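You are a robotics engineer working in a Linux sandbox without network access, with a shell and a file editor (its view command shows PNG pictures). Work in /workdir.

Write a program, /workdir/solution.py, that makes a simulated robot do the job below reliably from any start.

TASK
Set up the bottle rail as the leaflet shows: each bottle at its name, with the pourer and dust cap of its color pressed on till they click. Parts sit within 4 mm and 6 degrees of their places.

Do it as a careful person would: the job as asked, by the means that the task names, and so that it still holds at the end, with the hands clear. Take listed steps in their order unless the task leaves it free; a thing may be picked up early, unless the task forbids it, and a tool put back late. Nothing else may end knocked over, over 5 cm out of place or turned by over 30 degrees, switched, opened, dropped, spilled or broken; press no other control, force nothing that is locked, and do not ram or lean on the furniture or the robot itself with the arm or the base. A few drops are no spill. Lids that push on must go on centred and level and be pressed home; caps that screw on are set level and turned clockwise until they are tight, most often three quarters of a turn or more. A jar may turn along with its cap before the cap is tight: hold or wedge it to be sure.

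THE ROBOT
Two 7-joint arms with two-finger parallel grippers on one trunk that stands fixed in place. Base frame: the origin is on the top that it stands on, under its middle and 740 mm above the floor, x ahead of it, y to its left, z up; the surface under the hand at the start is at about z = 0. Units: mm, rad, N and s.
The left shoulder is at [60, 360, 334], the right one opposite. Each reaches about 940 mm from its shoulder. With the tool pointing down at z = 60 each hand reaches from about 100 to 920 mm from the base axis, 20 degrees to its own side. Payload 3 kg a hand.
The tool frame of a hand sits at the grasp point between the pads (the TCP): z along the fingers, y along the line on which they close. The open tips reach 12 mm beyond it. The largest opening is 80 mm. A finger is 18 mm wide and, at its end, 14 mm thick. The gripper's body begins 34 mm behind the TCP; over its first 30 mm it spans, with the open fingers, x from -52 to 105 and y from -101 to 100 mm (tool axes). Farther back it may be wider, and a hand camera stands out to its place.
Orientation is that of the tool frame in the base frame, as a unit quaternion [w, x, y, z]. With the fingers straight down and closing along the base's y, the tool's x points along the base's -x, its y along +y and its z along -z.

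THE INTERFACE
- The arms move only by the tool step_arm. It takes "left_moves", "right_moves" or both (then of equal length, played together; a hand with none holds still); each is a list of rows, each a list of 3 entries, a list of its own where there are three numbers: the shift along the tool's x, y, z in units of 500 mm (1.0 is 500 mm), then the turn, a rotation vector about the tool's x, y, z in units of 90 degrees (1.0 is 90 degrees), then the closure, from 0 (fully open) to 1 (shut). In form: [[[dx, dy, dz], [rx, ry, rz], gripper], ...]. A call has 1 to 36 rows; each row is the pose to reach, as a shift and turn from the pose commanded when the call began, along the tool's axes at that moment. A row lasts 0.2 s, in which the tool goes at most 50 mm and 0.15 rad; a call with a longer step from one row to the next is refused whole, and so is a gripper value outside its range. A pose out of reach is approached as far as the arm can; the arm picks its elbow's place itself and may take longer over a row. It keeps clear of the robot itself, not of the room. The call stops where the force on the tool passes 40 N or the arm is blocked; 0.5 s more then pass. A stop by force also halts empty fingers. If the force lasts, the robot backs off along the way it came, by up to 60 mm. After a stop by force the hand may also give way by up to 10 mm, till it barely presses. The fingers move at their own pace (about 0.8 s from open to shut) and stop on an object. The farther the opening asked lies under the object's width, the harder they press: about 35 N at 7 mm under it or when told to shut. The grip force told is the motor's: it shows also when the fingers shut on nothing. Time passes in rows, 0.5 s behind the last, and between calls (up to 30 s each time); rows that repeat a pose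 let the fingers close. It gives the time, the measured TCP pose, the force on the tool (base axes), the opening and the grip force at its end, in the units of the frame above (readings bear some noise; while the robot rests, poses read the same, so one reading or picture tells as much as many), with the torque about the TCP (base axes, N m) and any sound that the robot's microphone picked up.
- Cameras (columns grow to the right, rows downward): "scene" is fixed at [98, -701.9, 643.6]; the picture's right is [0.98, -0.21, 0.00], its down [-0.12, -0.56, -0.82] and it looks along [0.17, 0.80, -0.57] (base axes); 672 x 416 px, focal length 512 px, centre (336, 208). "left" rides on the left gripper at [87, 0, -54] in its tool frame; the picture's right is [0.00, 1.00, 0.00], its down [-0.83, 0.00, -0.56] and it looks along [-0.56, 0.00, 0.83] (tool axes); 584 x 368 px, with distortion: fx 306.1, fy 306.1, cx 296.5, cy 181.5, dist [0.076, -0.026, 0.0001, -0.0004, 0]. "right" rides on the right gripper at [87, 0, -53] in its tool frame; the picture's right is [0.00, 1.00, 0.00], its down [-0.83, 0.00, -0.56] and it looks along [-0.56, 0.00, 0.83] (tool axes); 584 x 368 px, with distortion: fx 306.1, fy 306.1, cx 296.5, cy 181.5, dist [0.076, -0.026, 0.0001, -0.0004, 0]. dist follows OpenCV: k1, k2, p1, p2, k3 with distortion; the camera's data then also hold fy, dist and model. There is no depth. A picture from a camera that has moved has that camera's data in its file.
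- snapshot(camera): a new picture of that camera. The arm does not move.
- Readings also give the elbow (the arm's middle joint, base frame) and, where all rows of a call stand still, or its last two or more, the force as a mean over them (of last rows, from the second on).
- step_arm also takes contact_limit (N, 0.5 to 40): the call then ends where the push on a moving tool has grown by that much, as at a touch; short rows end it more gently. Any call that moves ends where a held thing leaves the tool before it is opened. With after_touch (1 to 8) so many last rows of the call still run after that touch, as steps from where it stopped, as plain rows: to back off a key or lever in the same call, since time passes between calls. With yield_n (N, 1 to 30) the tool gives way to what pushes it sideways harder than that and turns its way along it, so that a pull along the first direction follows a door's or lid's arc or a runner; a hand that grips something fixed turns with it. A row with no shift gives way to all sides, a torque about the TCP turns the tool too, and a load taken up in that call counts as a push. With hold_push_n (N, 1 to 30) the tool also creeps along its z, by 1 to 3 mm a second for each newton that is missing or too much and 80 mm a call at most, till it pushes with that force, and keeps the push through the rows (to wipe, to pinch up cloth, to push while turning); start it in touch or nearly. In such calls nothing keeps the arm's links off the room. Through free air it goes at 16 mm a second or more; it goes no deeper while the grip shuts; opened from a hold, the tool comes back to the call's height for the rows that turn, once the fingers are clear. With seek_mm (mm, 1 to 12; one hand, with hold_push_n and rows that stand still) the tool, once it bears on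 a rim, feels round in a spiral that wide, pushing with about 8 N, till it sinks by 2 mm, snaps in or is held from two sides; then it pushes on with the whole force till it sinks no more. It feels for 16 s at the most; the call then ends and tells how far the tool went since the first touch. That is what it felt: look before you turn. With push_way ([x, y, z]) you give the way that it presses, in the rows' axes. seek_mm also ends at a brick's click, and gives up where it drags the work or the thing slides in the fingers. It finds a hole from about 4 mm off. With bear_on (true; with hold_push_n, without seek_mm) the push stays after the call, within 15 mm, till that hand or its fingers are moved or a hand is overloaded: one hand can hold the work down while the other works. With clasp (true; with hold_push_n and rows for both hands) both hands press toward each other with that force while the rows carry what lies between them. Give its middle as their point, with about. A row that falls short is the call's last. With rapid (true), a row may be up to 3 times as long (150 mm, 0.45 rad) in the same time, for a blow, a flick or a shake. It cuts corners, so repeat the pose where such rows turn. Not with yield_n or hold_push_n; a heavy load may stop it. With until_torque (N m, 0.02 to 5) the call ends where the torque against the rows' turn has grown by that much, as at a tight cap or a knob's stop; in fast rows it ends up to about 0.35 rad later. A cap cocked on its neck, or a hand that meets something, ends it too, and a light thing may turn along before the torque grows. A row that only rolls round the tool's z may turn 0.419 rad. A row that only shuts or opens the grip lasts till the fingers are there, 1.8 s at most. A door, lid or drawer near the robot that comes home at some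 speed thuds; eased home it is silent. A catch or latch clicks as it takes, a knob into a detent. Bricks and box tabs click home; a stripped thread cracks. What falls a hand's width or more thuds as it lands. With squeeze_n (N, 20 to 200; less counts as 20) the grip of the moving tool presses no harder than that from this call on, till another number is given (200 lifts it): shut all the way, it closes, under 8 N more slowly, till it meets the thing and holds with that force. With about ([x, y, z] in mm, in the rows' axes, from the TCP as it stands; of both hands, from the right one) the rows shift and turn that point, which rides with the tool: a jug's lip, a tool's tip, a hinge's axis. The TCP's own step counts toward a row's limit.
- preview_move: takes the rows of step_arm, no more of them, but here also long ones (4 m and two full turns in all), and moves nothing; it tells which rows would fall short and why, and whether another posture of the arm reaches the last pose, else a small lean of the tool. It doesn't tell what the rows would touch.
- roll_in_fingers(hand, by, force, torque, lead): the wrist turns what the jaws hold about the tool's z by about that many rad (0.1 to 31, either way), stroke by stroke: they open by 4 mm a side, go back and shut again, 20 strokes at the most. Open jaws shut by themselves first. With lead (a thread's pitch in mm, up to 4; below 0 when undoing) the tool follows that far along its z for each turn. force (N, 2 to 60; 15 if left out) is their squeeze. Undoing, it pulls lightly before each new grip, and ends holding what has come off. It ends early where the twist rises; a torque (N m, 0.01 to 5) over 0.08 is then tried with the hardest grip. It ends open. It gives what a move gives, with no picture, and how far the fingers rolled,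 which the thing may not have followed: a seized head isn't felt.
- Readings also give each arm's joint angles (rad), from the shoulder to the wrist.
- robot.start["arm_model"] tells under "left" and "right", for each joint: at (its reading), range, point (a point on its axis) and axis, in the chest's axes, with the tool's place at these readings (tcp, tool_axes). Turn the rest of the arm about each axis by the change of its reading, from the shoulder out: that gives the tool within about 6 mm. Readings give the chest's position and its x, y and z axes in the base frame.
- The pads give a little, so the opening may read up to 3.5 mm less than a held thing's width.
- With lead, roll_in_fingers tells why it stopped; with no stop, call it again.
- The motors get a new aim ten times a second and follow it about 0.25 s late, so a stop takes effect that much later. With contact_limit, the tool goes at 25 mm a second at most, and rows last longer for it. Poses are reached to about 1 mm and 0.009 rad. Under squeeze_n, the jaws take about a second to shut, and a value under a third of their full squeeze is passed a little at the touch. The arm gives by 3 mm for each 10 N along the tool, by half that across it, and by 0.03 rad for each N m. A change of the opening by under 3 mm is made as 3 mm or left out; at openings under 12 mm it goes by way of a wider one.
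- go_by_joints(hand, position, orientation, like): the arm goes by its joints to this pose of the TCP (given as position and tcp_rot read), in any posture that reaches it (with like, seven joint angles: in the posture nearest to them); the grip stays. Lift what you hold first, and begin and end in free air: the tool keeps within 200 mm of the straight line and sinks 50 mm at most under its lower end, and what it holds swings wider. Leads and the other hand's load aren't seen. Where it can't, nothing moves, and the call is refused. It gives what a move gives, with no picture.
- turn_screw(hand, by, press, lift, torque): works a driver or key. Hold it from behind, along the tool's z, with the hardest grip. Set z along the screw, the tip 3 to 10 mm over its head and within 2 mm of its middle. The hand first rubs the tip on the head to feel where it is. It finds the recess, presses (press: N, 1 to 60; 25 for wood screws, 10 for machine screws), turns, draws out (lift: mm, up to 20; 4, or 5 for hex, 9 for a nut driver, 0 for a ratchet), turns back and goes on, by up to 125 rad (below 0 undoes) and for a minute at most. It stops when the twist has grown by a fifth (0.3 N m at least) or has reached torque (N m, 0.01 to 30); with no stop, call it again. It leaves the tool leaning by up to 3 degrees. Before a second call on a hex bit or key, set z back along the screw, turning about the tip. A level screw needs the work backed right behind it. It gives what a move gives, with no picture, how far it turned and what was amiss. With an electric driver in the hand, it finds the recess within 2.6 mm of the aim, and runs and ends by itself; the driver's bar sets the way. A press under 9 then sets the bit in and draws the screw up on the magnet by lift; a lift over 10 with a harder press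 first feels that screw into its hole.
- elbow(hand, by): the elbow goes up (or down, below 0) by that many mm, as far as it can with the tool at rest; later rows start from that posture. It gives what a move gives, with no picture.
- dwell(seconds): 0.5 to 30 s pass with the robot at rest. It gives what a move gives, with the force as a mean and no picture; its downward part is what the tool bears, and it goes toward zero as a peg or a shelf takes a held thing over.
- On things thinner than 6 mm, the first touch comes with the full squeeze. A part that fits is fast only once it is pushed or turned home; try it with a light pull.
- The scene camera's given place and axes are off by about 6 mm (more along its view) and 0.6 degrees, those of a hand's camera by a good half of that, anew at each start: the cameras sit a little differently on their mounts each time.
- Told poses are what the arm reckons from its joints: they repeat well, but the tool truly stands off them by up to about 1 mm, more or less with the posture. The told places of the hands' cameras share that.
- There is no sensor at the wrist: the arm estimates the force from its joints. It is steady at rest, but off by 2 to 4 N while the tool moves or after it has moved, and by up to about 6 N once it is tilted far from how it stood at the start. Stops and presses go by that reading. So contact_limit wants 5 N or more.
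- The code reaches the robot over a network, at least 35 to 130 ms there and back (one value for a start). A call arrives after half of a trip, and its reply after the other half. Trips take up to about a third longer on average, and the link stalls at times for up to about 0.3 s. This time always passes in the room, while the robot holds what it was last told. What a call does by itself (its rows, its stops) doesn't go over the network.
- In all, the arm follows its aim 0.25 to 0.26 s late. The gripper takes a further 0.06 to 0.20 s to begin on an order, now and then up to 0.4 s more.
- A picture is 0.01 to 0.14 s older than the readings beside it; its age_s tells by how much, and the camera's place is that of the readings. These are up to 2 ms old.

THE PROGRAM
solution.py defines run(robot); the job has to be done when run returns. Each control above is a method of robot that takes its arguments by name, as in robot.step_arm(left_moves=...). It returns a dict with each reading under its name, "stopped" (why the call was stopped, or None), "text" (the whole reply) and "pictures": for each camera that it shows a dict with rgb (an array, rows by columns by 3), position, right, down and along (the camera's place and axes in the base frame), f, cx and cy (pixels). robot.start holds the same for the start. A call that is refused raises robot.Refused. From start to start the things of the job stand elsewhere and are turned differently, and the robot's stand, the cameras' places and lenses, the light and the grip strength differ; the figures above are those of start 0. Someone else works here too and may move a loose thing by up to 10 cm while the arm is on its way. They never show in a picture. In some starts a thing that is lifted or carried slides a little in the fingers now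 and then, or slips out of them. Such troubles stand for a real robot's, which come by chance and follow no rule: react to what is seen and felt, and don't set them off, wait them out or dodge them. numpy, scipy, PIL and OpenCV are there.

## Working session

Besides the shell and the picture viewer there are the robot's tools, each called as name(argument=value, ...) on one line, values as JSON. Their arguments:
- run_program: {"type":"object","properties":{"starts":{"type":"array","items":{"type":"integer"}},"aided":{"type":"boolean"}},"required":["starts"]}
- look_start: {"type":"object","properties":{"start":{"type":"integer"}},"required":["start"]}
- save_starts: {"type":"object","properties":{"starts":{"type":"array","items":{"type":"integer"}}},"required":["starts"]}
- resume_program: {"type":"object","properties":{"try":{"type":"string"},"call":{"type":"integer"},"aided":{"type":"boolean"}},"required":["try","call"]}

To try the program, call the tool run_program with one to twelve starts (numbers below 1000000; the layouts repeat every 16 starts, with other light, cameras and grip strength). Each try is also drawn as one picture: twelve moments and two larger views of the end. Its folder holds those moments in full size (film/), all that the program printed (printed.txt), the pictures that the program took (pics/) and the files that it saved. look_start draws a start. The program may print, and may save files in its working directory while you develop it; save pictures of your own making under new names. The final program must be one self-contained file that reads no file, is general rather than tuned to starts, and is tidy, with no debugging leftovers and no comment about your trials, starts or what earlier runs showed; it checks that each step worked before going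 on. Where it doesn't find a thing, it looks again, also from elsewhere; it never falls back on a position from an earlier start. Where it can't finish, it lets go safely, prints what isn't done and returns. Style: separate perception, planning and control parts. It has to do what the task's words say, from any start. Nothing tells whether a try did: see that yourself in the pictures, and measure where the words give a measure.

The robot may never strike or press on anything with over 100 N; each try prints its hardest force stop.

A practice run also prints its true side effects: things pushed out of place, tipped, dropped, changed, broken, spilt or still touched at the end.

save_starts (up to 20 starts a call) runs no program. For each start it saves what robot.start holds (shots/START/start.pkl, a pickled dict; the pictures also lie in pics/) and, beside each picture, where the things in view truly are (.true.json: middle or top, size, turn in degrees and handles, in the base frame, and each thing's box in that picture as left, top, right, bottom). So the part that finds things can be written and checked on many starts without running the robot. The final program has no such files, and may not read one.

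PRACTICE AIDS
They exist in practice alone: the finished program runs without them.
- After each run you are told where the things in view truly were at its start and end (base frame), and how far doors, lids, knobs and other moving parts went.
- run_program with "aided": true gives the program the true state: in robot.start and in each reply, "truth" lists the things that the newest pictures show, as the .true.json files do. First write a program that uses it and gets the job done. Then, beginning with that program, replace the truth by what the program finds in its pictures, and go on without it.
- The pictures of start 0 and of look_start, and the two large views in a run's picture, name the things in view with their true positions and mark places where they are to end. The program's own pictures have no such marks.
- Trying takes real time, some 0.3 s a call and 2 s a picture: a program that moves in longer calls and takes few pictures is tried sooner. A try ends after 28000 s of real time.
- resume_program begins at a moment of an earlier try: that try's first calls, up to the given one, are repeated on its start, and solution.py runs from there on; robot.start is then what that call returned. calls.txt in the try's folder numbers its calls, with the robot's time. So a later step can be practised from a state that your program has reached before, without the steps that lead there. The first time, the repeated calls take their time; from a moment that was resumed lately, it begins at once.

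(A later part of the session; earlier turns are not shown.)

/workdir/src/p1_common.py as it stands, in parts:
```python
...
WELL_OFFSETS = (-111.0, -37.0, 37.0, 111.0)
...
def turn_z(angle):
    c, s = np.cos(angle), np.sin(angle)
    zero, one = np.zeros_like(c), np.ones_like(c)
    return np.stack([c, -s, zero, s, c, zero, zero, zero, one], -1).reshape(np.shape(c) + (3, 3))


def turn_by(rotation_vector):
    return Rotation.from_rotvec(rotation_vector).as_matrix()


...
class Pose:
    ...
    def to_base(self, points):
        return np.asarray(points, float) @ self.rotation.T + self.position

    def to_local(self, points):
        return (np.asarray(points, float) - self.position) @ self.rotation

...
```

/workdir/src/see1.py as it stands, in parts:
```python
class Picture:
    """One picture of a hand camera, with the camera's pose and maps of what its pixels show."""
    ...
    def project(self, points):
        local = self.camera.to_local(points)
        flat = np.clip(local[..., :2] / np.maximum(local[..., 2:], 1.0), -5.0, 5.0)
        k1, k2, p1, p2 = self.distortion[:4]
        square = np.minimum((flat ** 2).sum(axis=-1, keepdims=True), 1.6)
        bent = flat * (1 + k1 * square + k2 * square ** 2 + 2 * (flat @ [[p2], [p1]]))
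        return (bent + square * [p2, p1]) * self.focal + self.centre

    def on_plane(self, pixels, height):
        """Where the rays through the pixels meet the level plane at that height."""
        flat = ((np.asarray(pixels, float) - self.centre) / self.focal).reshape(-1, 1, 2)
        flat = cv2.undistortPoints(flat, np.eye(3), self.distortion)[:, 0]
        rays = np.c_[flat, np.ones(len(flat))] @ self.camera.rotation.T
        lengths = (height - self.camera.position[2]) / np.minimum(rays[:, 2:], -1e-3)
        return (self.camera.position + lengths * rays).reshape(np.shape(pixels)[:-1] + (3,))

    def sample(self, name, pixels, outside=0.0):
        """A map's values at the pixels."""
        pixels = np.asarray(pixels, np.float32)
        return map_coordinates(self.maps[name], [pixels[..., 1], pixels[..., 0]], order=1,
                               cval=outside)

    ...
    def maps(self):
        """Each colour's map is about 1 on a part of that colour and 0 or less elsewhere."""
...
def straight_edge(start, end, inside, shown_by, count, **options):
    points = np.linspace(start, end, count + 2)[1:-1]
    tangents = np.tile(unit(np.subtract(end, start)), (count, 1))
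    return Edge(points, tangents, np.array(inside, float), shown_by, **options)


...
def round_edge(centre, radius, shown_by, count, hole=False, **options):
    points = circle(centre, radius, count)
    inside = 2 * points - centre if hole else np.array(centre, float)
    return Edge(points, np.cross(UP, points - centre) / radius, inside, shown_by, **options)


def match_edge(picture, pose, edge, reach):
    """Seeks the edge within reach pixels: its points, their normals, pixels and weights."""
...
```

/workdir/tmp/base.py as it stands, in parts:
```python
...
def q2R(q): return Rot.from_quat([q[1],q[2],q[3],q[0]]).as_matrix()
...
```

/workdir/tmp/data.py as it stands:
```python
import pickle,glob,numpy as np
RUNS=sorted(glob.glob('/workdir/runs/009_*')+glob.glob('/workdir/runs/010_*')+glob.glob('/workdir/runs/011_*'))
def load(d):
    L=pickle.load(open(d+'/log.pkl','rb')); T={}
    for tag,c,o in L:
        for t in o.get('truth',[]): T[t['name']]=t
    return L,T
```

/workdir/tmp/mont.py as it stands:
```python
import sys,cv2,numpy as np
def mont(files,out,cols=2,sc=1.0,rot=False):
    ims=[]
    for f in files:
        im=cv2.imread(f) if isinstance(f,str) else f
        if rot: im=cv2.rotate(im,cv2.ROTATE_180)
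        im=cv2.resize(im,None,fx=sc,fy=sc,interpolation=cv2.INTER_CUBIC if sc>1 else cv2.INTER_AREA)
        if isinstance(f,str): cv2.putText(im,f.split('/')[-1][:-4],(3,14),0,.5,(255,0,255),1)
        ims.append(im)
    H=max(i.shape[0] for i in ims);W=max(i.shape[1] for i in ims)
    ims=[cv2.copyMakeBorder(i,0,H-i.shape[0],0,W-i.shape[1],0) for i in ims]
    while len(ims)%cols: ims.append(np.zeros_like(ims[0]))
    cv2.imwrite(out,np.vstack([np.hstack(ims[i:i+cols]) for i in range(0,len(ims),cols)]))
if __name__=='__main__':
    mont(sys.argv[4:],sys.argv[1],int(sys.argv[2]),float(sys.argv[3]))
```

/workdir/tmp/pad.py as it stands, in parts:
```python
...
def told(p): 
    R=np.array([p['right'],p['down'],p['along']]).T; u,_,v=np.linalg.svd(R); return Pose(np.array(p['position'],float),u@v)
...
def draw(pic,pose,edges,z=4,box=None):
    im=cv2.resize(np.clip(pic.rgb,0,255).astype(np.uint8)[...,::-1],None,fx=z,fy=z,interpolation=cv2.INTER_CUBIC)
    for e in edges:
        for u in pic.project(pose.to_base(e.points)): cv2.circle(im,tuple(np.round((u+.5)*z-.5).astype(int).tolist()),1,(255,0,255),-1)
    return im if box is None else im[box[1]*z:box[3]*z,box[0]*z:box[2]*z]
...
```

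View /workdir/tmp/m.png

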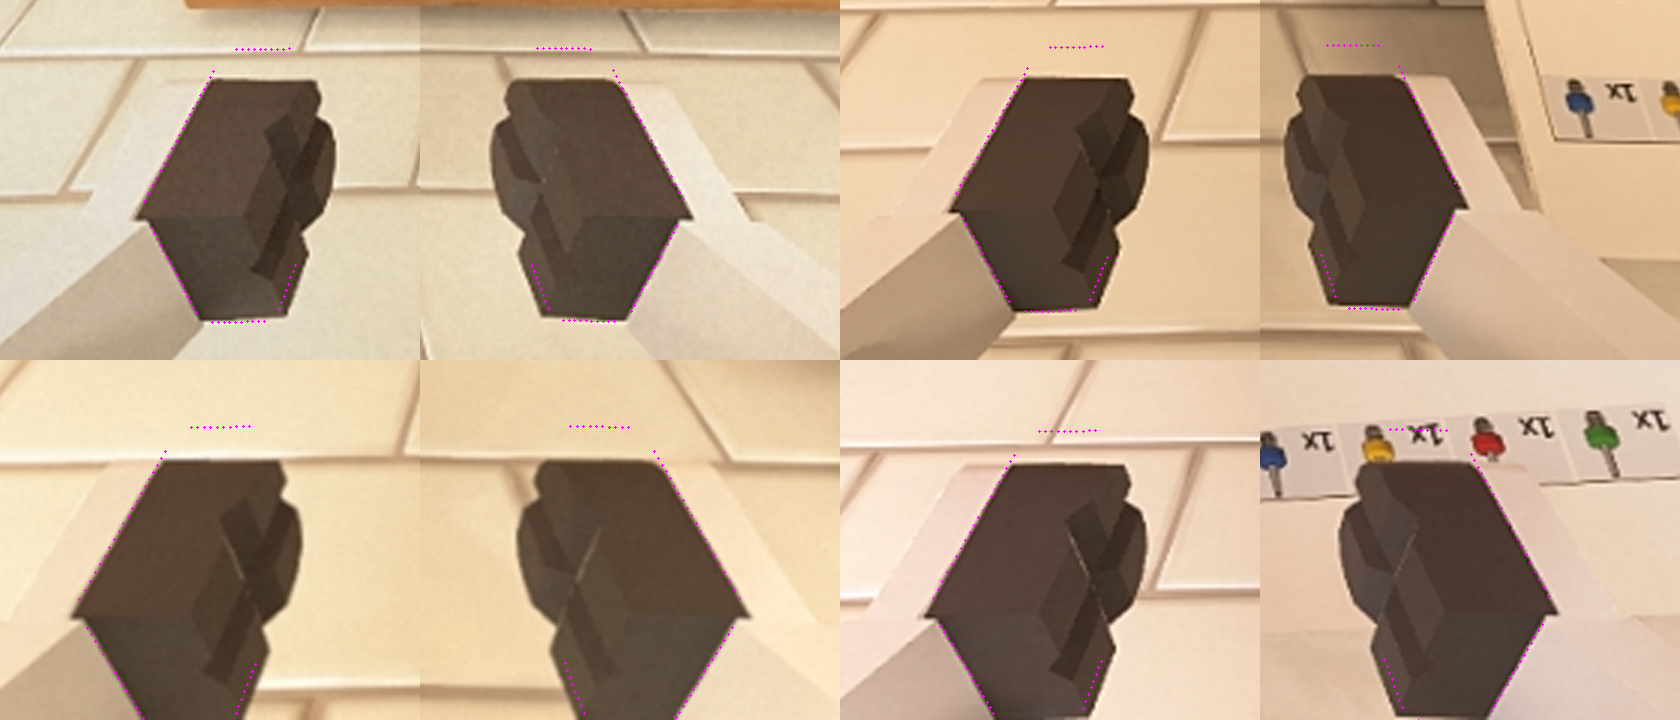

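```bash
cd /workdir && cat > tmp/bundle.py <<'E'
from pad import *
def rail_edges(L=152,W=42,r=27.5,z=50):
    c=np.array([[-L,-W,z],[L,-W,z],[L,W,z],[-L,W,z]],float); E=[]
    for i in range(4): E.append(straight_edge(c[i],c[(i+1)%4],[0,0,z],'pale',14 if i%2 else 40,either_way=True))
    for o in WELL_OFFSETS: E.append(round_edge(np.array([o,0,z]),r,'bright',36,hole=True,either_way=True))
    return E
def block_edges(z=28):
    L,W=102,24; c=np.array([[-L,-W,z],[L,-W,z],[L,W,z],[-L,W,z]],float)
    return [straight_edge(c[i],c[(i+1)%4],[0,0,z],'bright',8 if i%2 else 24) for i in range(4)]
def setcam(pic,v):
    pic.camera=Pose(pic.told.position+pic.told.rotation@v[:3],pic.told.rotation@turn_by(v[3:6])); pic.focal=pic.f0*(1+v[6]); pic.centre=pic.c0+v[7:9]
def pics(L,h):
    out=[]
    for t,c,o in L:
        if c!=h: continue
        p=o['pictures'][h]; pic=Picture(p,told(p),Pose(np.array(o[h+'_position']),q2R(o[h+'_tcp_rot'])),o[h+'_gripper_width']); pic.told=pic.camera; pic.f0=pic.focal; pic.c0=pic.centre; pic.tag=t; pic.maps; out.append(pic)
    return out
def bundle(d,fs=.02):
    L,T=load(d); P={h:pics(L,h) for h in ('left','right')}; r=T['bottle rail']; E=rail_edges()
    sp=np.array(([3]*3+[.006]*3+[fs,1e-3,1e-3])*2+[.5,.5,.006]); v=np.zeros(len(sp))
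    def rp(v): return Pose(np.array([r['centre'][0]+v[18],r['centre'][1]+v[19],0]),turn_z(np.radians(r['yaw'])+v[20]))
    for reach in (8,5,3,2,2):
        M=[]
        for k,h in enumerate(P):
            for pic in P[h]:
                setcam(pic,v[9*k:]); m=list(map(np.concatenate,zip(*[match_edge(pic,rp(v),e,reach) for e in E])))
                if len(m[0])>60: M.append((k,pic,*m))
        def res(u,prior=True):
            v=u*sp; out=[]
            for k,pic,pts,n,f,w in M:
                setcam(pic,v[9*k:]); out.append(((pic.project(rp(v).to_base(pts))-f)*n).sum(1)*np.sqrt(w))
            return np.concatenate(out+[u*.7]) if prior else out
        s=least_squares(res,v/sp,loss='soft_l1',f_scale=.7,max_nfev=15); v=s.x*sp
    rr=res(s.x,False)
    return v,[np.median(np.abs(x)) for x in rr],P,rp(v),E
if __name__=='__main__':
    np.set_printoptions(suppress=True,linewidth=200); V={}
    from mont import mont
    for d in RUNS:
        v,rr,P,pose,E=bundle(d); V[d]=v
        print(d[-2:],*[(np.round(v[k:k+3],1),np.round(np.degrees(v[k+3:k+6]),2),np.round(v[k+6]*100,1)) for k in (0,9)],np.round(v[18:20],1),np.round(np.mean(rr),2))
        if d==RUNS[4]: mont([draw(p,pose,E,2) for p in (P['right'][1],P['left'][3])],'/workdir/tmp/m.png',2,.8)
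    pickle.dump(V,open('/workdir/tmp/V.pkl','wb'))
E
cd tmp && python3 bundle.py | sed 's/array//g;s/np.float64//g'
```

```text
36 (([  3.2,  -2.9, -12.7]), ([-0.05,  0.47,  0.25]), (1.4)) (([-0.3, -0.5, -0.1]), ([-0.12, -0.04, -0.09]), (-0.5)) [-2.3  0.1] 0.46
37 (([ 0.4,  8.4, -4.5]), ([-0.14, -0.39, -0.35]), (-0.0)) (([ 4.3, -1.9, -3.7]), ([-0.12,  0.36,  0.09]), (-0.2)) [ 1.4 -0.6] 0.4
38 (([ -4.7,   3.2, -39.1]), ([ 0.02,  0.89, -0.86]), (7.0)) (([4.2, 3. , 0.8]), ([-0.02, -0.08, -0.56]), (1.0)) [1.4 0.1] 0.47
39 (([ 1.2,  3.3, -1.8]), ([ 0.12, -0.07, -0.1 ]), (-0.2)) (([-2.5,  0.2,  3.1]), ([ 0.4 ,  0.32, -0.1 ]), (0.0)) [-0.6 -0.5] 0.53
40 (([  3. ,  -0. , -36.6]), ([-0.84,  0.11, -0.08]), (6.8)) (([ 1.1,  4.8, -1.4]), ([ 0.13, -0.28,  0.32]), (-0.4)) [-0.1 -0.5] 0.37
41 (([ 0.4, -0.9,  0.1]), ([-0.06, -0.26,  0.21]), (0.3)) (([-1.4,  1.2,  1.2]), ([-0.05,  0.04, -0.26]), (-1.0)) [-2.  -0.5] 0.44
42 (([ 1.5,  0.8, -2.1]), ([-0.08,  0.18, -0.26]), (-0.4)) (([ 5.5,  1.4, -0. ]), ([-0.5 , -0.68,  0.27]), (1.2)) [0.7 0.3] 0.41
43 (([  2.2,   0.3, -14.7]), ([ 0.06, -0.14, -0.23]), (4.0)) (([ 6.3, -5.9,  0.1]), ([-0.58, -0.18, -0.12]), (1.1)) [0.4 0.8] 0.55
44 (([ 2.3,  4.7, -3.7]), ([ 0.04, -0.  , -0.21]), (0.2)) (([4.7, 7.3, 2.2]), ([-0.14, -0.26, -0.13]), (-0.8)) [0.1 0.9] 0.41
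45 (([  1.7,  -2.1, -24.1]), ([-0.48, -0.46, -0.18]), (5.9)) (([ 3. , -3.8,  4.7]), ([ 0.63, -0.05, -0.32]), (-0.8)) [0.5 0. ] 0.44
46 (([-0.6,  3. ,  5.1]), ([0.13, 0.36, 0.2 ]), (-0.7)) (([0.6, 3. , 5.3]), ([ 0.11, -0.29, -0.03]), (-0.1)) [ 1.4 -2. ] 0.34
47 (([ 0.4, -3.6, -1. ]), ([0.1 , 0.57, 0.21]), (-0.2)) (([-2.2, -0.2,  2.8]), ([ 0.25, -0.41,  0.11]), (0.5)) [ 0.3 -1.4] 0.46
48 (([ 2.2,  2.7, -1.9]), ([-0.17,  0.14, -0.49]), (-0.4)) (([-4.5,  3.5,  8.8]), ([1.21, 1.1 , 0.13]), (-0.5)) [ 1.9 -0.1] 0.6
49 (([-2.4, -3.6,  4.2]), ([-0.64,  0.08, -0.26]), (0.1)) (([ 2.6, -6.2,  0.8]), ([-0.22,  0.31,  0.  ]), (-0.7)) [-2.6  1.2] 0.35
50 (([-0.2, -2.4, -1.1]), ([ 0.35,  0.14, -0.1 ]), (-0.5)) (([-0.3, -1.2,  0.8]), ([0.21, 0.18, 0.92]), (-0.8)) [-2.   0.2] 0.43
51 (([ -1.8,  -2.5, -11.6]), ([-0.4 ,  0.33, -0.33]), (-0.5)) (([-6.3, -0. , 10.6]), ([ 0.5 , -0.33,  0.01]), (-2.4)) [-1.5 -0.9] 0.33
```

View /workdir/tmp/m.png

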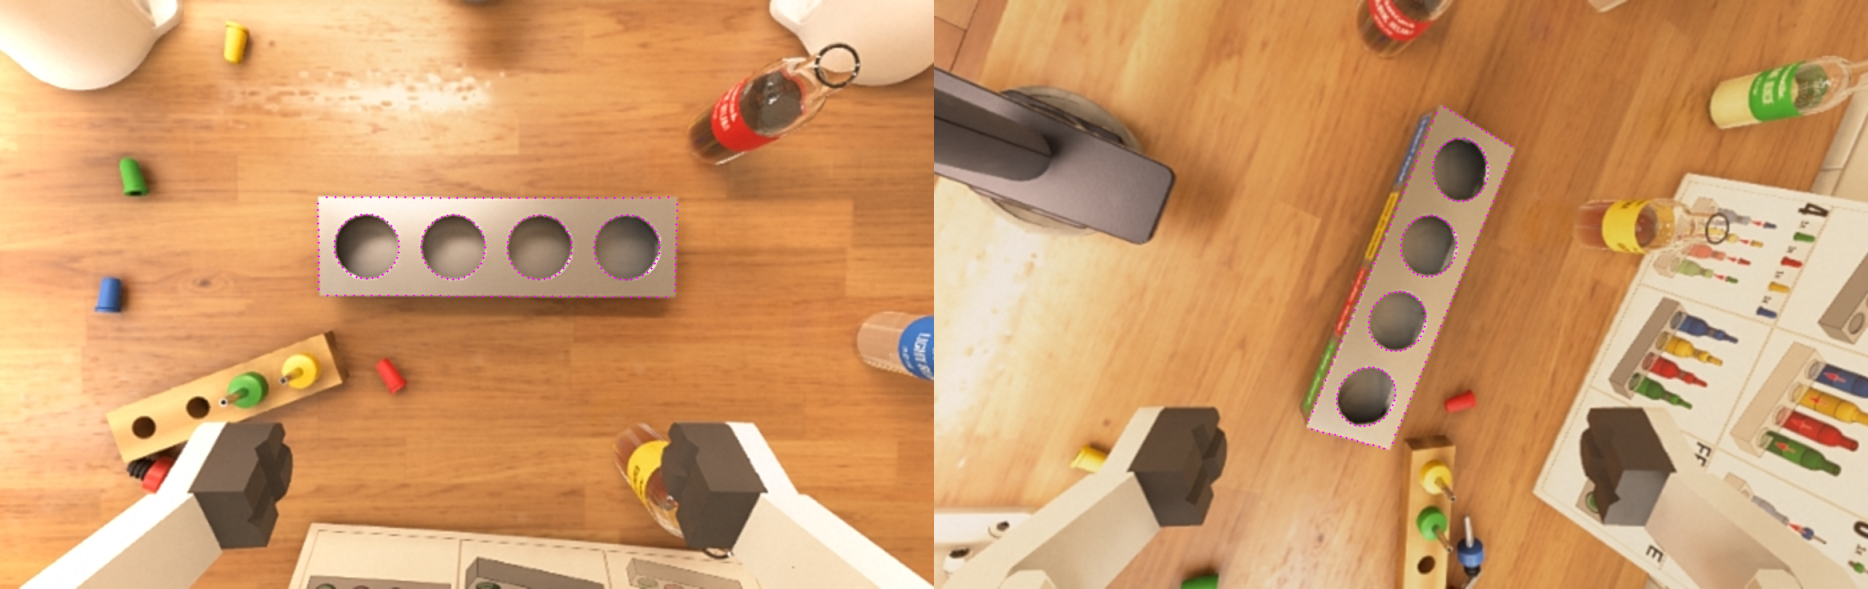

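```bash
cd /workdir/tmp && cat > bundle2.py <<'E'
from bundle import *
# joint calibration: table texture matches + rail edges
sift=cv2.SIFT_create(4000,contrastThreshold=.008)
def ortho(pic,res=1.2):
    c=pic.on_plane(np.array([296.,150]),0); xs=np.arange(-380,380,res); X,Y=np.meshgrid(xs+np.round(c[0]),xs+np.round(c[1]),indexing='ij'); P=np.stack([X,Y,0*X],-1); uv=pic.project(P).astype(np.float32)
    g=cv2.remap(pic.rgb[...,1],uv[...,0],uv[...,1],cv2.INTER_CUBIC); return g,uv
def wood(pic):
    r,g,b=cv2.GaussianBlur(pic.rgb,(0,0),1).transpose(2,0,1)+4; a=np.log(r/g); bb=np.log(g/b)
    m=(a>.22)&(a<.55)&(bb>.35)&(bb<.75)&(pic.maps['open']>.5)&(g>80)
    return cv2.erode(m.astype(np.uint8),np.ones((5,5)),borderValue=0).astype(np.float32)
def matches(a,b):
    out=[]; s=np.arange(-36,36.1,1.5); D=np.stack(np.meshgrid(s,s,[0],indexing='ij'),-1)[:,:,0]
    for x in range(100,700,45):
        for y in range(-600,700,45):
            P=np.array([x,y,0.])+D; ua,ub=a.project(P[::6,::6]),b.project(P[::6,::6])
            if a.sample('wood',ua).min()<.9 or b.sample('wood',ub).min()<.9: continue
            A,B=[cv2.remap(p.g,*p.project(P).astype(np.float32).transpose(2,0,1),cv2.INTER_CUBIC) for p in (a,b)]
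            A,B=[cv2.GaussianBlur(I,(0,0),1)-cv2.GaussianBlur(I,(0,0),4) for I in (A,B)]
            c=cv2.matchTemplate(B,A[7:-7,7:-7],cv2.TM_CCOEFF_NORMED); i,j=np.unravel_index(c.argmax(),c.shape)
            if c.max()<.7 or min(i,j)<1 or max(i,j)>13: continue
            H=-np.array([[c[i+1,j]+c[i-1,j]-2*c[i,j],(c[i+1,j+1]+c[i-1,j-1]-c[i+1,j-1]-c[i-1,j+1])/4],[0,c[i,j+1]+c[i,j-1]-2*c[i,j]]]); H[1,0]=H[0,1]
            if np.linalg.eigvalsh(H)[0]<.004: continue
            o=np.linalg.solve(H,[(c[i+1,j]-c[i-1,j])/2,(c[i,j+1]-c[i,j-1])/2]); p=np.array([x,y,0.])
            out.append((a.project(p),b.project(p+1.5*np.r_[i-7+o[0],j-7+o[1],0]),np.linalg.cholesky(H).T*3))
    return [np.array(x) for x in zip(*out)]
def bundle2(d,fs):
    L,T=load(d); P={h:pics(L,h) for h in ('left','right')}; r=T['bottle rail']; E=rail_edges()
    A=[(k,p) for k,h in enumerate(P) for p in P[h]]; n=len(A)
    for k,p in A: p.maps['wood']=wood(p); p.g=np.ascontiguousarray(p.rgb[...,1])
    W=[(i,j,matches(A[i][1],A[j][1])) for i in range(n) for j in range(i)]; W=[w for w in W if len(w[2]) and len(w[2][0])>5]
    sp=np.array(([3]*3+[.006]*3+[fs,1e-3,1e-3])*2+[.3,.3,.005]+([.6]*3+[.0015]*3)*n); v=np.zeros(len(sp))
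    def rp(v): return Pose(np.array([r['centre'][0]+v[18],r['centre'][1]+v[19],0]),turn_z(np.radians(r['yaw'])+v[20]))
    def setall(v):
        for i,(k,p) in enumerate(A): setcam(p,v[9*k:9*k+9]+np.r_[v[21+6*i:27+6*i],0,0,0])
    rob=lambda x:x/(1+(x/.7)**2)**.375
    for reach in (6,3,2):
        setall(v); M=[(p,*map(np.concatenate,zip(*[match_edge(p,rp(v),e,reach) for e in E]))) for k,p in A]; M=[m for m in M if len(m[1])>60]
        def res(u,parts=False):
            v=u*sp; setall(v)
            a=np.concatenate([((p.project(rp(v).to_base(pts))-f)*nn).sum(1)*np.sqrt(w) for p,pts,nn,f,w in M])
            b=np.concatenate([np.einsum('nij,nj->ni',H,(A[i][1].on_plane(ua,0)-A[j][1].on_plane(ub,0))[:,:2]).ravel() for i,j,(ua,ub,H) in W])
            return (a,b) if parts else np.r_[rob(a),rob(b)*2,u]
        s=least_squares(res,v/sp,max_nfev=8); v=s.x*sp
    a,b=res(s.x,True); sd=np.sqrt(np.diag(np.linalg.inv(s.jac.T@s.jac)))*sp
    return v,sd,np.median(np.abs(a)),np.median(np.abs(b)),len(b)
def job(d): return d,bundle2(d,.02),bundle2(d,1e-5)
if __name__=='__main__':
    np.set_printoptions(suppress=True,linewidth=200); V={}
    from multiprocessing import Pool
    for d,*R in Pool(2).imap(job,RUNS):
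        V[d]=R
        for v,sd,a,b,n in R: print(d[-2:],*['%s %s %.1f(%.1f)'%(np.round(v[k:k+3],1),np.round(np.degrees(v[k+3:k+6]),2),v[k+6]*100,sd[k+6]*100) for k in (0,9)],'%.2f %.2f %d'%(a,b,n))
    print(np.round(sd[:18],3))
    pickle.dump(V,open('/workdir/tmp/V.pkl','wb'))
E
time OMP_NUM_THREADS=1 OPENBLAS_NUM_THREADS=1 python3 bundle2.py
```

```text
36 [ 2.5  0.4 -2.3] [0.08 0.46 0.26] -0.3(0.4) [-0.7  2.2 -0.8] [-0.    0.02 -0.04] 0.0(0.5) 0.44 0.17 162
36 [ 2.5  0.1 -3.6] [0.04 0.45 0.27] -0.0(0.0) [-0.7  2.2 -0.7] [ 0.    0.02 -0.03] 0.0(0.0) 0.45 0.18 162
37 [-2.1  5.6 -2.3] [-0.2  -0.13 -0.4 ] -0.4(0.4) [ 4.4 -1.4 -1.9] [ 0.07  0.41 -0.05] -0.6(0.6) 0.37 0.09 218
37 [-2.2  5.3 -4.4] [-0.23 -0.12 -0.41] -0.0(0.0) [ 4.5 -1.7 -4.3] [ 0.04  0.41 -0.04] -0.0(0.0) 0.37 0.09 218
38 [-3.5  0.5 -6.6] [-0.22  0.67 -0.24] 0.1(0.3) [2.1 1.9 1.3] [ 0.22  0.12 -0.2 ] 1.3(0.7) 0.35 0.18 160
38 [-3.5  0.5 -6.3] [-0.22  0.66 -0.23] 0.0(0.0) [2.7 2.2 5.7] [ 0.26  0.02 -0.18] 0.0(0.0) 0.35 0.18 160
39 [ 1.6  2.7 -1.5] [-0.04 -0.13  0.06] 0.2(0.2) [0.8 0.1 0.4] [ 0.39 -0.07  0.01] 0.6(0.7) 0.47 0.11 516
39 [ 1.6  2.8 -0.9] [-0.04 -0.13  0.06] 0.0(0.0) [1.  0.3 2.5] [ 0.41 -0.11  0.01] 0.0(0.0) 0.47 0.11 516
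40 [ 1.5  2.9 -7. ] [-0.52  0.34 -0.13] 0.3(0.2) [ 0.5  4.7 -1.9] [ 0.1  -0.11  0.19] 0.2(0.4) 0.33 0.11 742
40 [ 1.6  3.2 -5.9] [-0.5   0.34 -0.13] 0.0(0.0) [ 0.4  4.9 -1.3] [ 0.11 -0.1   0.19] 0.0(0.0) 0.33 0.11 742
41 [2.2 0.3 1.9] [-0.1  -0.36  0.16] 0.1(0.2) [-0.2  2.4 -1.7] [-0.14 -0.08 -0.28] -0.1(0.4) 0.40 0.12 702
41 [2.2 0.2 2.1] [-0.1  -0.36  0.16] 0.0(0.0) [-0.2  2.4 -2.2] [-0.14 -0.08 -0.28] -0.0(0.0) 0.40 0.12 702
42 [ 1.9  1.5 -2.8] [ 0.04  0.08 -0.19] -0.0(0.2) [2.9 3.2 3.2] [-0.19 -0.37  0.21] 0.7(0.5) 0.39 0.16 252
42 [ 1.9  1.5 -3. ] [ 0.04  0.08 -0.19] -0.0(0.0) [2.9 3.3 5.9] [-0.17 -0.37  0.21] 0.0(0.0) 0.39 0.16 252
43 [-1.2 -1.9  2.1] [-0.23  0.07  0.16] 0.4(0.3) [ 4.6 -0.1  4.7] [ 0.19 -0.07 -0.18] 0.3(0.4) 0.37 0.15 368
43 [-1.1 -1.8  3.8] [-0.22  0.06  0.16] 0.0(0.0) [ 4.5 -0.3  5.7] [ 0.18 -0.09 -0.17] 0.0(0.0) 0.37 0.15 368
44 [ 1.8  4.4 -2.2] [-0.03 -0.04 -0.12] 0.1(0.2) [ 1.5  4.9 -0. ] [-0.4   0.09 -0.15] -0.1(0.4) 0.35 0.11 492
44 [ 1.8  4.4 -1.8] [-0.03 -0.04 -0.12] 0.0(0.0) [ 1.4  4.9 -0.3] [-0.4   0.09 -0.15] -0.0(0.0) 0.35 0.11 492
45 [-0.8 -0.7  2.9] [-0.28 -0.27  0.01] 0.2(0.2) [ 2.9 -6.2 -0.3] [ 0.27 -0.04 -0.48] 0.4(0.6) 0.28 0.08 422
45 [-0.7 -0.5  3.7] [-0.26 -0.28  0.02] 0.0(0.0) [ 3.2 -6.1  1.1] [ 0.28 -0.07 -0.49] 0.0(0.0) 0.28 0.08 422
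46 [ 2.4 -0.6  2.1] [-0.11  0.16  0.1 ] 0.1(0.2) [0.2 0.8 4.4] [0.1  0.02 0.12] 0.6(0.4) 0.30 0.11 534
46 [ 2.4 -0.5  2.7] [-0.1   0.16  0.1 ] 0.0(0.0) [-0.   1.   6.9] [0.14 0.03 0.13] 0.0(0.0) 0.30 0.11 534
47 [ 1.5 -4.3 -2.6] [0.1  0.48 0.22] 0.4(0.3) [-1.  -1.1  1. ] [ 0.15 -0.36  0.11] 1.0(0.7) 0.41 0.20 166
47 [ 1.5 -4.2 -0.8] [0.1  0.49 0.24] 0.0(0.0) [-0.7 -1.   4.5] [ 0.17 -0.44  0.13] 0.0(0.0) 0.42 0.20 166
48 [ 1.5  2.4 -3.3] [ 0.04  0.15 -0.44] 0.2(0.2) [ 1.  -3.   4.1] [0.57 0.45 0.01] 0.5(0.4) 0.54 0.17 474
48 [ 1.6  2.5 -2.6] [ 0.05  0.16 -0.44] 0.0(0.0) [ 0.9 -2.9  5.8] [0.57 0.45 0.01] 0.0(0.0) 0.53 0.17 474
49 [-0.9 -0.1  4.9] [-0.5  -0.1  -0.22] 0.2(0.2) [ 2.5 -2.3  0.1] [-0.1   0.2  -0.22] -0.3(0.6) 0.34 0.10 364
49 [-0.9  0.   5.6] [-0.49 -0.1  -0.21] 0.0(0.0) [ 2.3 -2.5 -1.3] [-0.12  0.22 -0.22] -0.0(0.0) 0.34 0.09 364
50 [ 0.4 -1.  -2. ] [ 0.34  0.09 -0.08] 0.0(0.2) [ 1.1  0.5 -2.6] [ 0.14 -0.04  0.75] 0.0(0.4) 0.40 0.13 690
50 [ 0.4 -1.  -2. ] [ 0.34  0.09 -0.08] 0.0(0.0) [ 1.1  0.5 -2.4] [ 0.14 -0.04  0.75] 0.0(0.0) 0.40 0.13 690
51 [  0.1   1.7 -11.7] [-0.08  0.17 -0.13] -0.3(0.2) [-4.6 -1.5  0.5] [ 0.19 -0.47  0.12] -0.1(0.6) 0.29 0.14 434
51 [ -0.1   1.7 -12.7] [-0.08  0.19 -0.14] -0.0(0.0) [-4.6 -1.5  0.2] [ 0.19 -0.47  0.11] -0.0(0.0) 0.29 0.14 434
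[0.465 0.535 0.395 0.001 0.001 0.001 0.    0.001 0.001 0.716 0.969 0.626 0.002 0.001 0.002 0.    0.001 0.001]
real	1m41.927s
user	3m19.274s
sys	0m1.887s
```

```bash
cd /workdir/tmp && cat > padfit.py <<'E'
from bundle import *
np.set_printoptions(suppress=True,linewidth=200)
V=pickle.load(open('V.pkl','rb')); I=Pose(np.zeros(3),np.eye(3))
# each edge: start(x,y,z), end(x,y,z), count
G0=np.array([[8.7,.8,8.3, 8.7,6.8,8.3],[8.7,7.6,6,8.7,7.6,-7.5],[8,7,-8.5,-8,7,-8.5],[-8.7,.6,-8.5,-8.7,6.2,-8.5],[-8.7,0,-8,-8.7,0,-2.5]],float); N=[10,20,16,10,8]
def edges(w,G):
    return [straight_edge(g[:3]*[1,s,1]+[0,s*w/2,0],g[3:]*[1,s,1]+[0,s*w/2,0],[2,s*(w/2+3),0],'dark',n,on_finger=True) for s in (-1,1) for g,n in zip(G,N)]
def geom(u):
    G=G0.copy(); G[0,[2,5]]+=u[0]; G[1,1]+=u[1]; G[1,4]+=u[2]; G[2,1]+=u[3]; G[2,4]+=u[4]; G[3,[2,5]]+=u[5]; G[4,1]+=u[6]; G[4,4]+=u[7]; G[2,[2,5]]+=u[5]; G[1,[0,3]]+=u[8]; return G
C=[]
for d in RUNS:
    L,T=load(d); o=L[-1][2]; v=V[d][1][0]
    for k,h in enumerate(('left','right')):
        p=o['pictures'][h]; tool=Pose(np.array(o[h+'_position']),q2R(o[h+'_tcp_rot'])); t=told(p)
        m=Pose(tool.to_local(t.position),tool.rotation.T@t.rotation); pic=Picture(p,m,I,o[h+'_gripper_width']); pic.told=m; pic.f0=pic.focal; pic.c0=pic.centre; pic.v=v[9*k:9*k+9]; pic.maps; pic.name=d[-2:]+h[0]; C.append(pic)
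sp=np.r_[np.ones(9)*2,np.tile([1,1,1,.002,.002,.002],len(C))]; v=np.zeros(len(sp)); rob=lambda x:x/(1+(x/.7)**2)**.375
for reach in (10,6,3,2):
    M=[]
    for i,p in enumerate(C):
        setcam(p,p.v+np.r_[v[9+6*i:15+6*i],0,0,0]); E=edges(p.opening,geom(v)); m=[match_edge(p,I,e,reach) for e in E]
        keep=np.concatenate([(e.points[:,None]==x[0][None]).all(-1).any(1) for e,x in zip(E,m)]); M.append((keep,*map(np.concatenate,list(zip(*m))[1:])))
    def res(u,parts=False):
        v=u*sp; P=np.concatenate([e.points for e in edges(80,geom(v))]); out=[]
        for i,(p,(keep,n,f,w)) in enumerate(zip(C,M)):
            setcam(p,p.v+np.r_[v[9+6*i:15+6*i],0,0,0]); out.append(((p.project(P[keep]+np.outer(np.sign(P[keep,1]),[0,(p.opening-80)/2,0]))-f)*n).sum(1)*np.sqrt(w))
        return out if parts else np.r_[(np.concatenate(out)/reach*3 if reach>3 else rob(np.concatenate(out))),u]
    s=least_squares(res,v/sp,max_nfev=6); v=s.x*sp
print(np.round(geom(v),2)); R=res(s.x,True); D=v[9:].reshape(-1,6); print('mean',D.mean(0).round(3),'sd',D.std(0).round(3)); print(np.round([np.median(np.abs(r)) for r in R],2))
print(np.round([p.camera.position for p in C],1).mean(0),np.round([p.camera.position for p in C],1).std(0), np.round(Rotation.from_matrix([p.camera.rotation for p in C]).mean().as_matrix(),4))
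from mont import mont
mont([draw(C[i],I,edges(80,geom(v)),3,b) for i in (1,5,30,9) for b in ((70,238,220,368),(380,238,530,368))],'m.png',4,1)
E
time OMP_NUM_THREADS=2 python3 padfit.py
```

```text
[[ 8.7   0.8   9.42  8.7   6.8   9.42]
 [ 8.53  9.26  6.    8.53  9.31 -7.5 ]
 [ 8.    8.23 -5.54 -8.    8.2  -5.54]
 [-8.7   0.6  -5.54 -8.7   6.2  -5.54]
 [-8.7   1.96 -8.   -8.7  -0.61 -2.5 ]]
mean [-0.469  0.038 -0.021 -0.    -0.     0.   ] sd [0.95  0.537 0.831 0.    0.001 0.001]
[0.09 0.11 0.14 0.01 0.14 0.11 0.1  0.11 0.14 0.16 0.08 0.13 0.12 0.15 0.15 0.15 0.11 0.17 0.14 0.15 0.1  0.11 0.12 0.18 0.11 0.07 0.14 0.15 0.11 0.1  0.1  0.12]
[ 86.078125   0.41875  -53.76875 ] [2.19655047 1.68419816 4.20887734] [[ 0.0006 -0.827  -0.5622]
 [ 1.      0.0004  0.0005]
 [-0.0002 -0.5622  0.827 ]]
real	0m19.344s
user	0m23.923s
sys	0m0.408s
```

View /workdir/tmp/m.png

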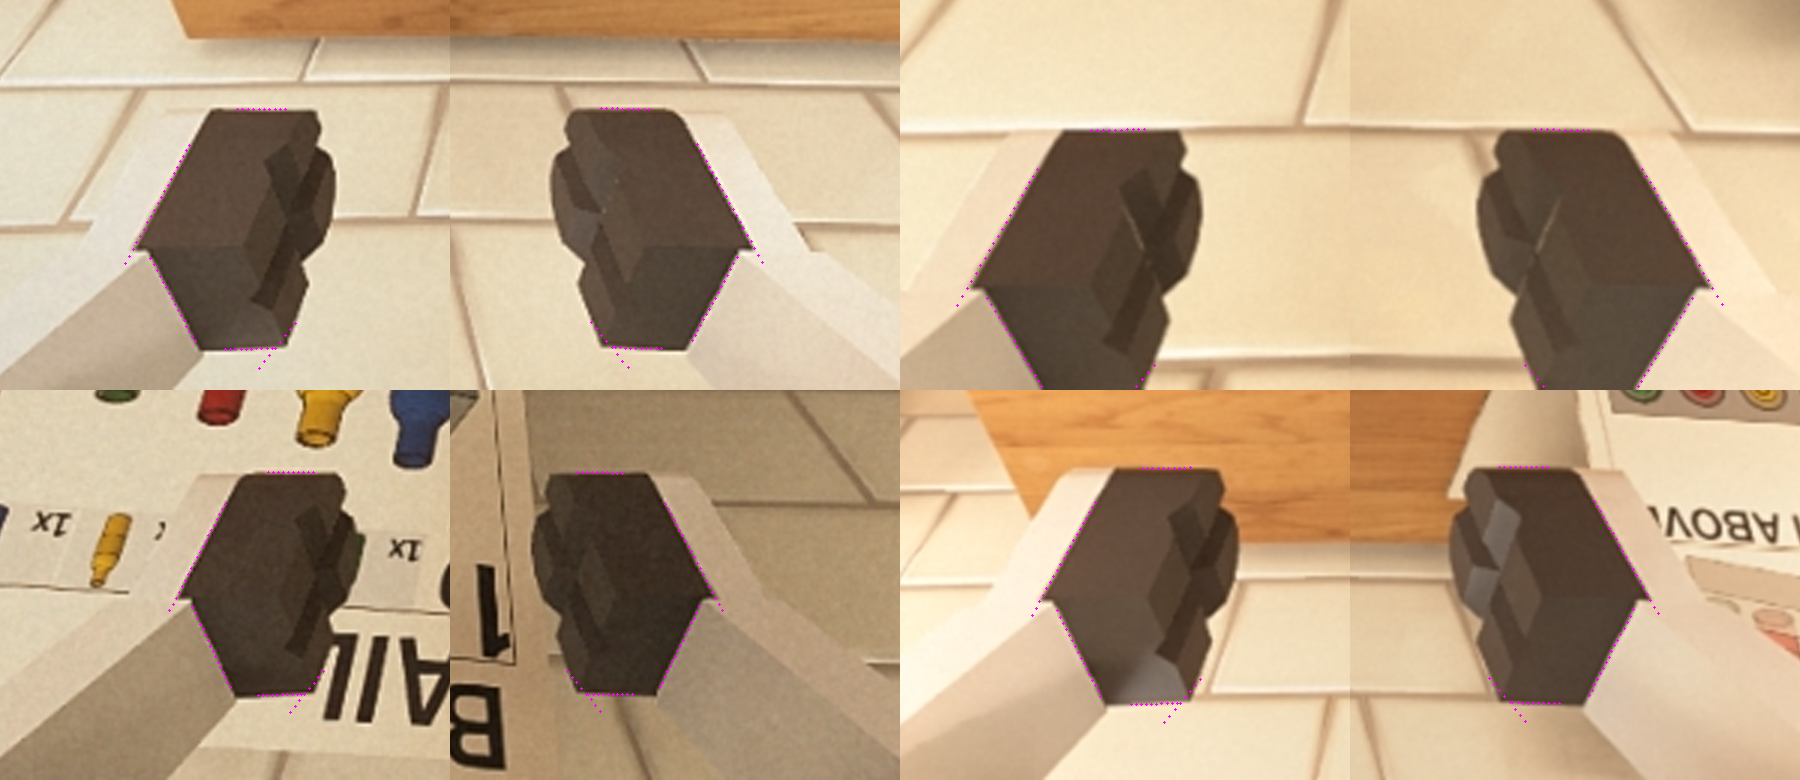

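```bash
cd /workdir/tmp && sed -i 's/^G0=.*/G0=np.array([[8.7,.8,9.4, 8.7,7.8,9.4],[8.6,9.3,8,8.6,9.3,-5],[8,8.2,-5.5,-8,8.2,-5.5],[-8.7,.6,-5.5,-8.7,7.4,-5.5],[-8.7,0,-5.2,-8.7,0,-1]],float); N=[10,20,16,10,8]/' padfit.py && OMP_NUM_THREADS=2 python3 padfit.py && cd .. && python3 tmp/mont.py tmp/m2.png 3 1 runs/004_start0/pics/*_left.png && ls runs/004_start0/pics runs/002_start0/pics runs/007_start32/pics| grep png | tr '\n' ' '
```

```text
[[ 8.7   0.8   9.56  8.7   7.8   9.56]
 [ 8.42  9.35  8.    8.42  9.4  -5.  ]
 [ 8.    8.23 -5.44 -8.    8.21 -5.44]
 [-8.7   0.6  -5.44 -8.7   7.4  -5.44]
 [-8.7  -0.1  -5.2  -8.7  -0.17 -1.  ]]
mean [-0.467 -0.024 -0.019  0.    -0.     0.   ] sd [0.946 0.538 0.843 0.    0.001 0.001]
[0.1  0.1  0.12 0.15 0.11 0.09 0.12 0.12 0.13 0.13 0.07 0.11 0.09 0.18 0.1  0.11 0.09 0.12 0.15 0.14 0.07 0.1  0.13 0.16 0.09 0.07 0.11 0.13 0.1  0.07 0.09 0.13]
[ 86.134375   0.41875  -53.7375  ] [2.21480944 1.68419816 4.23974867] [[ 0.0006 -0.827  -0.5622]
 [ 1.      0.0004  0.0005]
 [-0.0002 -0.5622  0.827 ]]
000_left.png 000_right.png 000_scene.png 002_right.png 004_right.png 007_right.png 010_right.png 013_right.png 016_left.png 019_left.png 021_left.png 024_left.png 025_scene.png 050_right.png 057_right.png 059_right.png 062_right.png 064_right.png 073_right.png 077_left.png 080_left.png 082_left.png 084_left.png 087_left.png 089_left.png 091_left.png 093_left.png 096_left.png 000_left.png 000_right.png 000_scene.png 008_left.png 012_left.png 016_left.png 021_left.png 025_left.png 030_left.png 034_left.png 037_left.png 039_left.png 042_left.png 047_right.png 050_right.png 052_right.png 056_right.png 059_right.png 063_right.png 065_right.png 068_right.png 073_right.png 076_right.png 078_right.png 082_right.png 085_right.png 089_right.png 091_right.png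 095_right.png 
```

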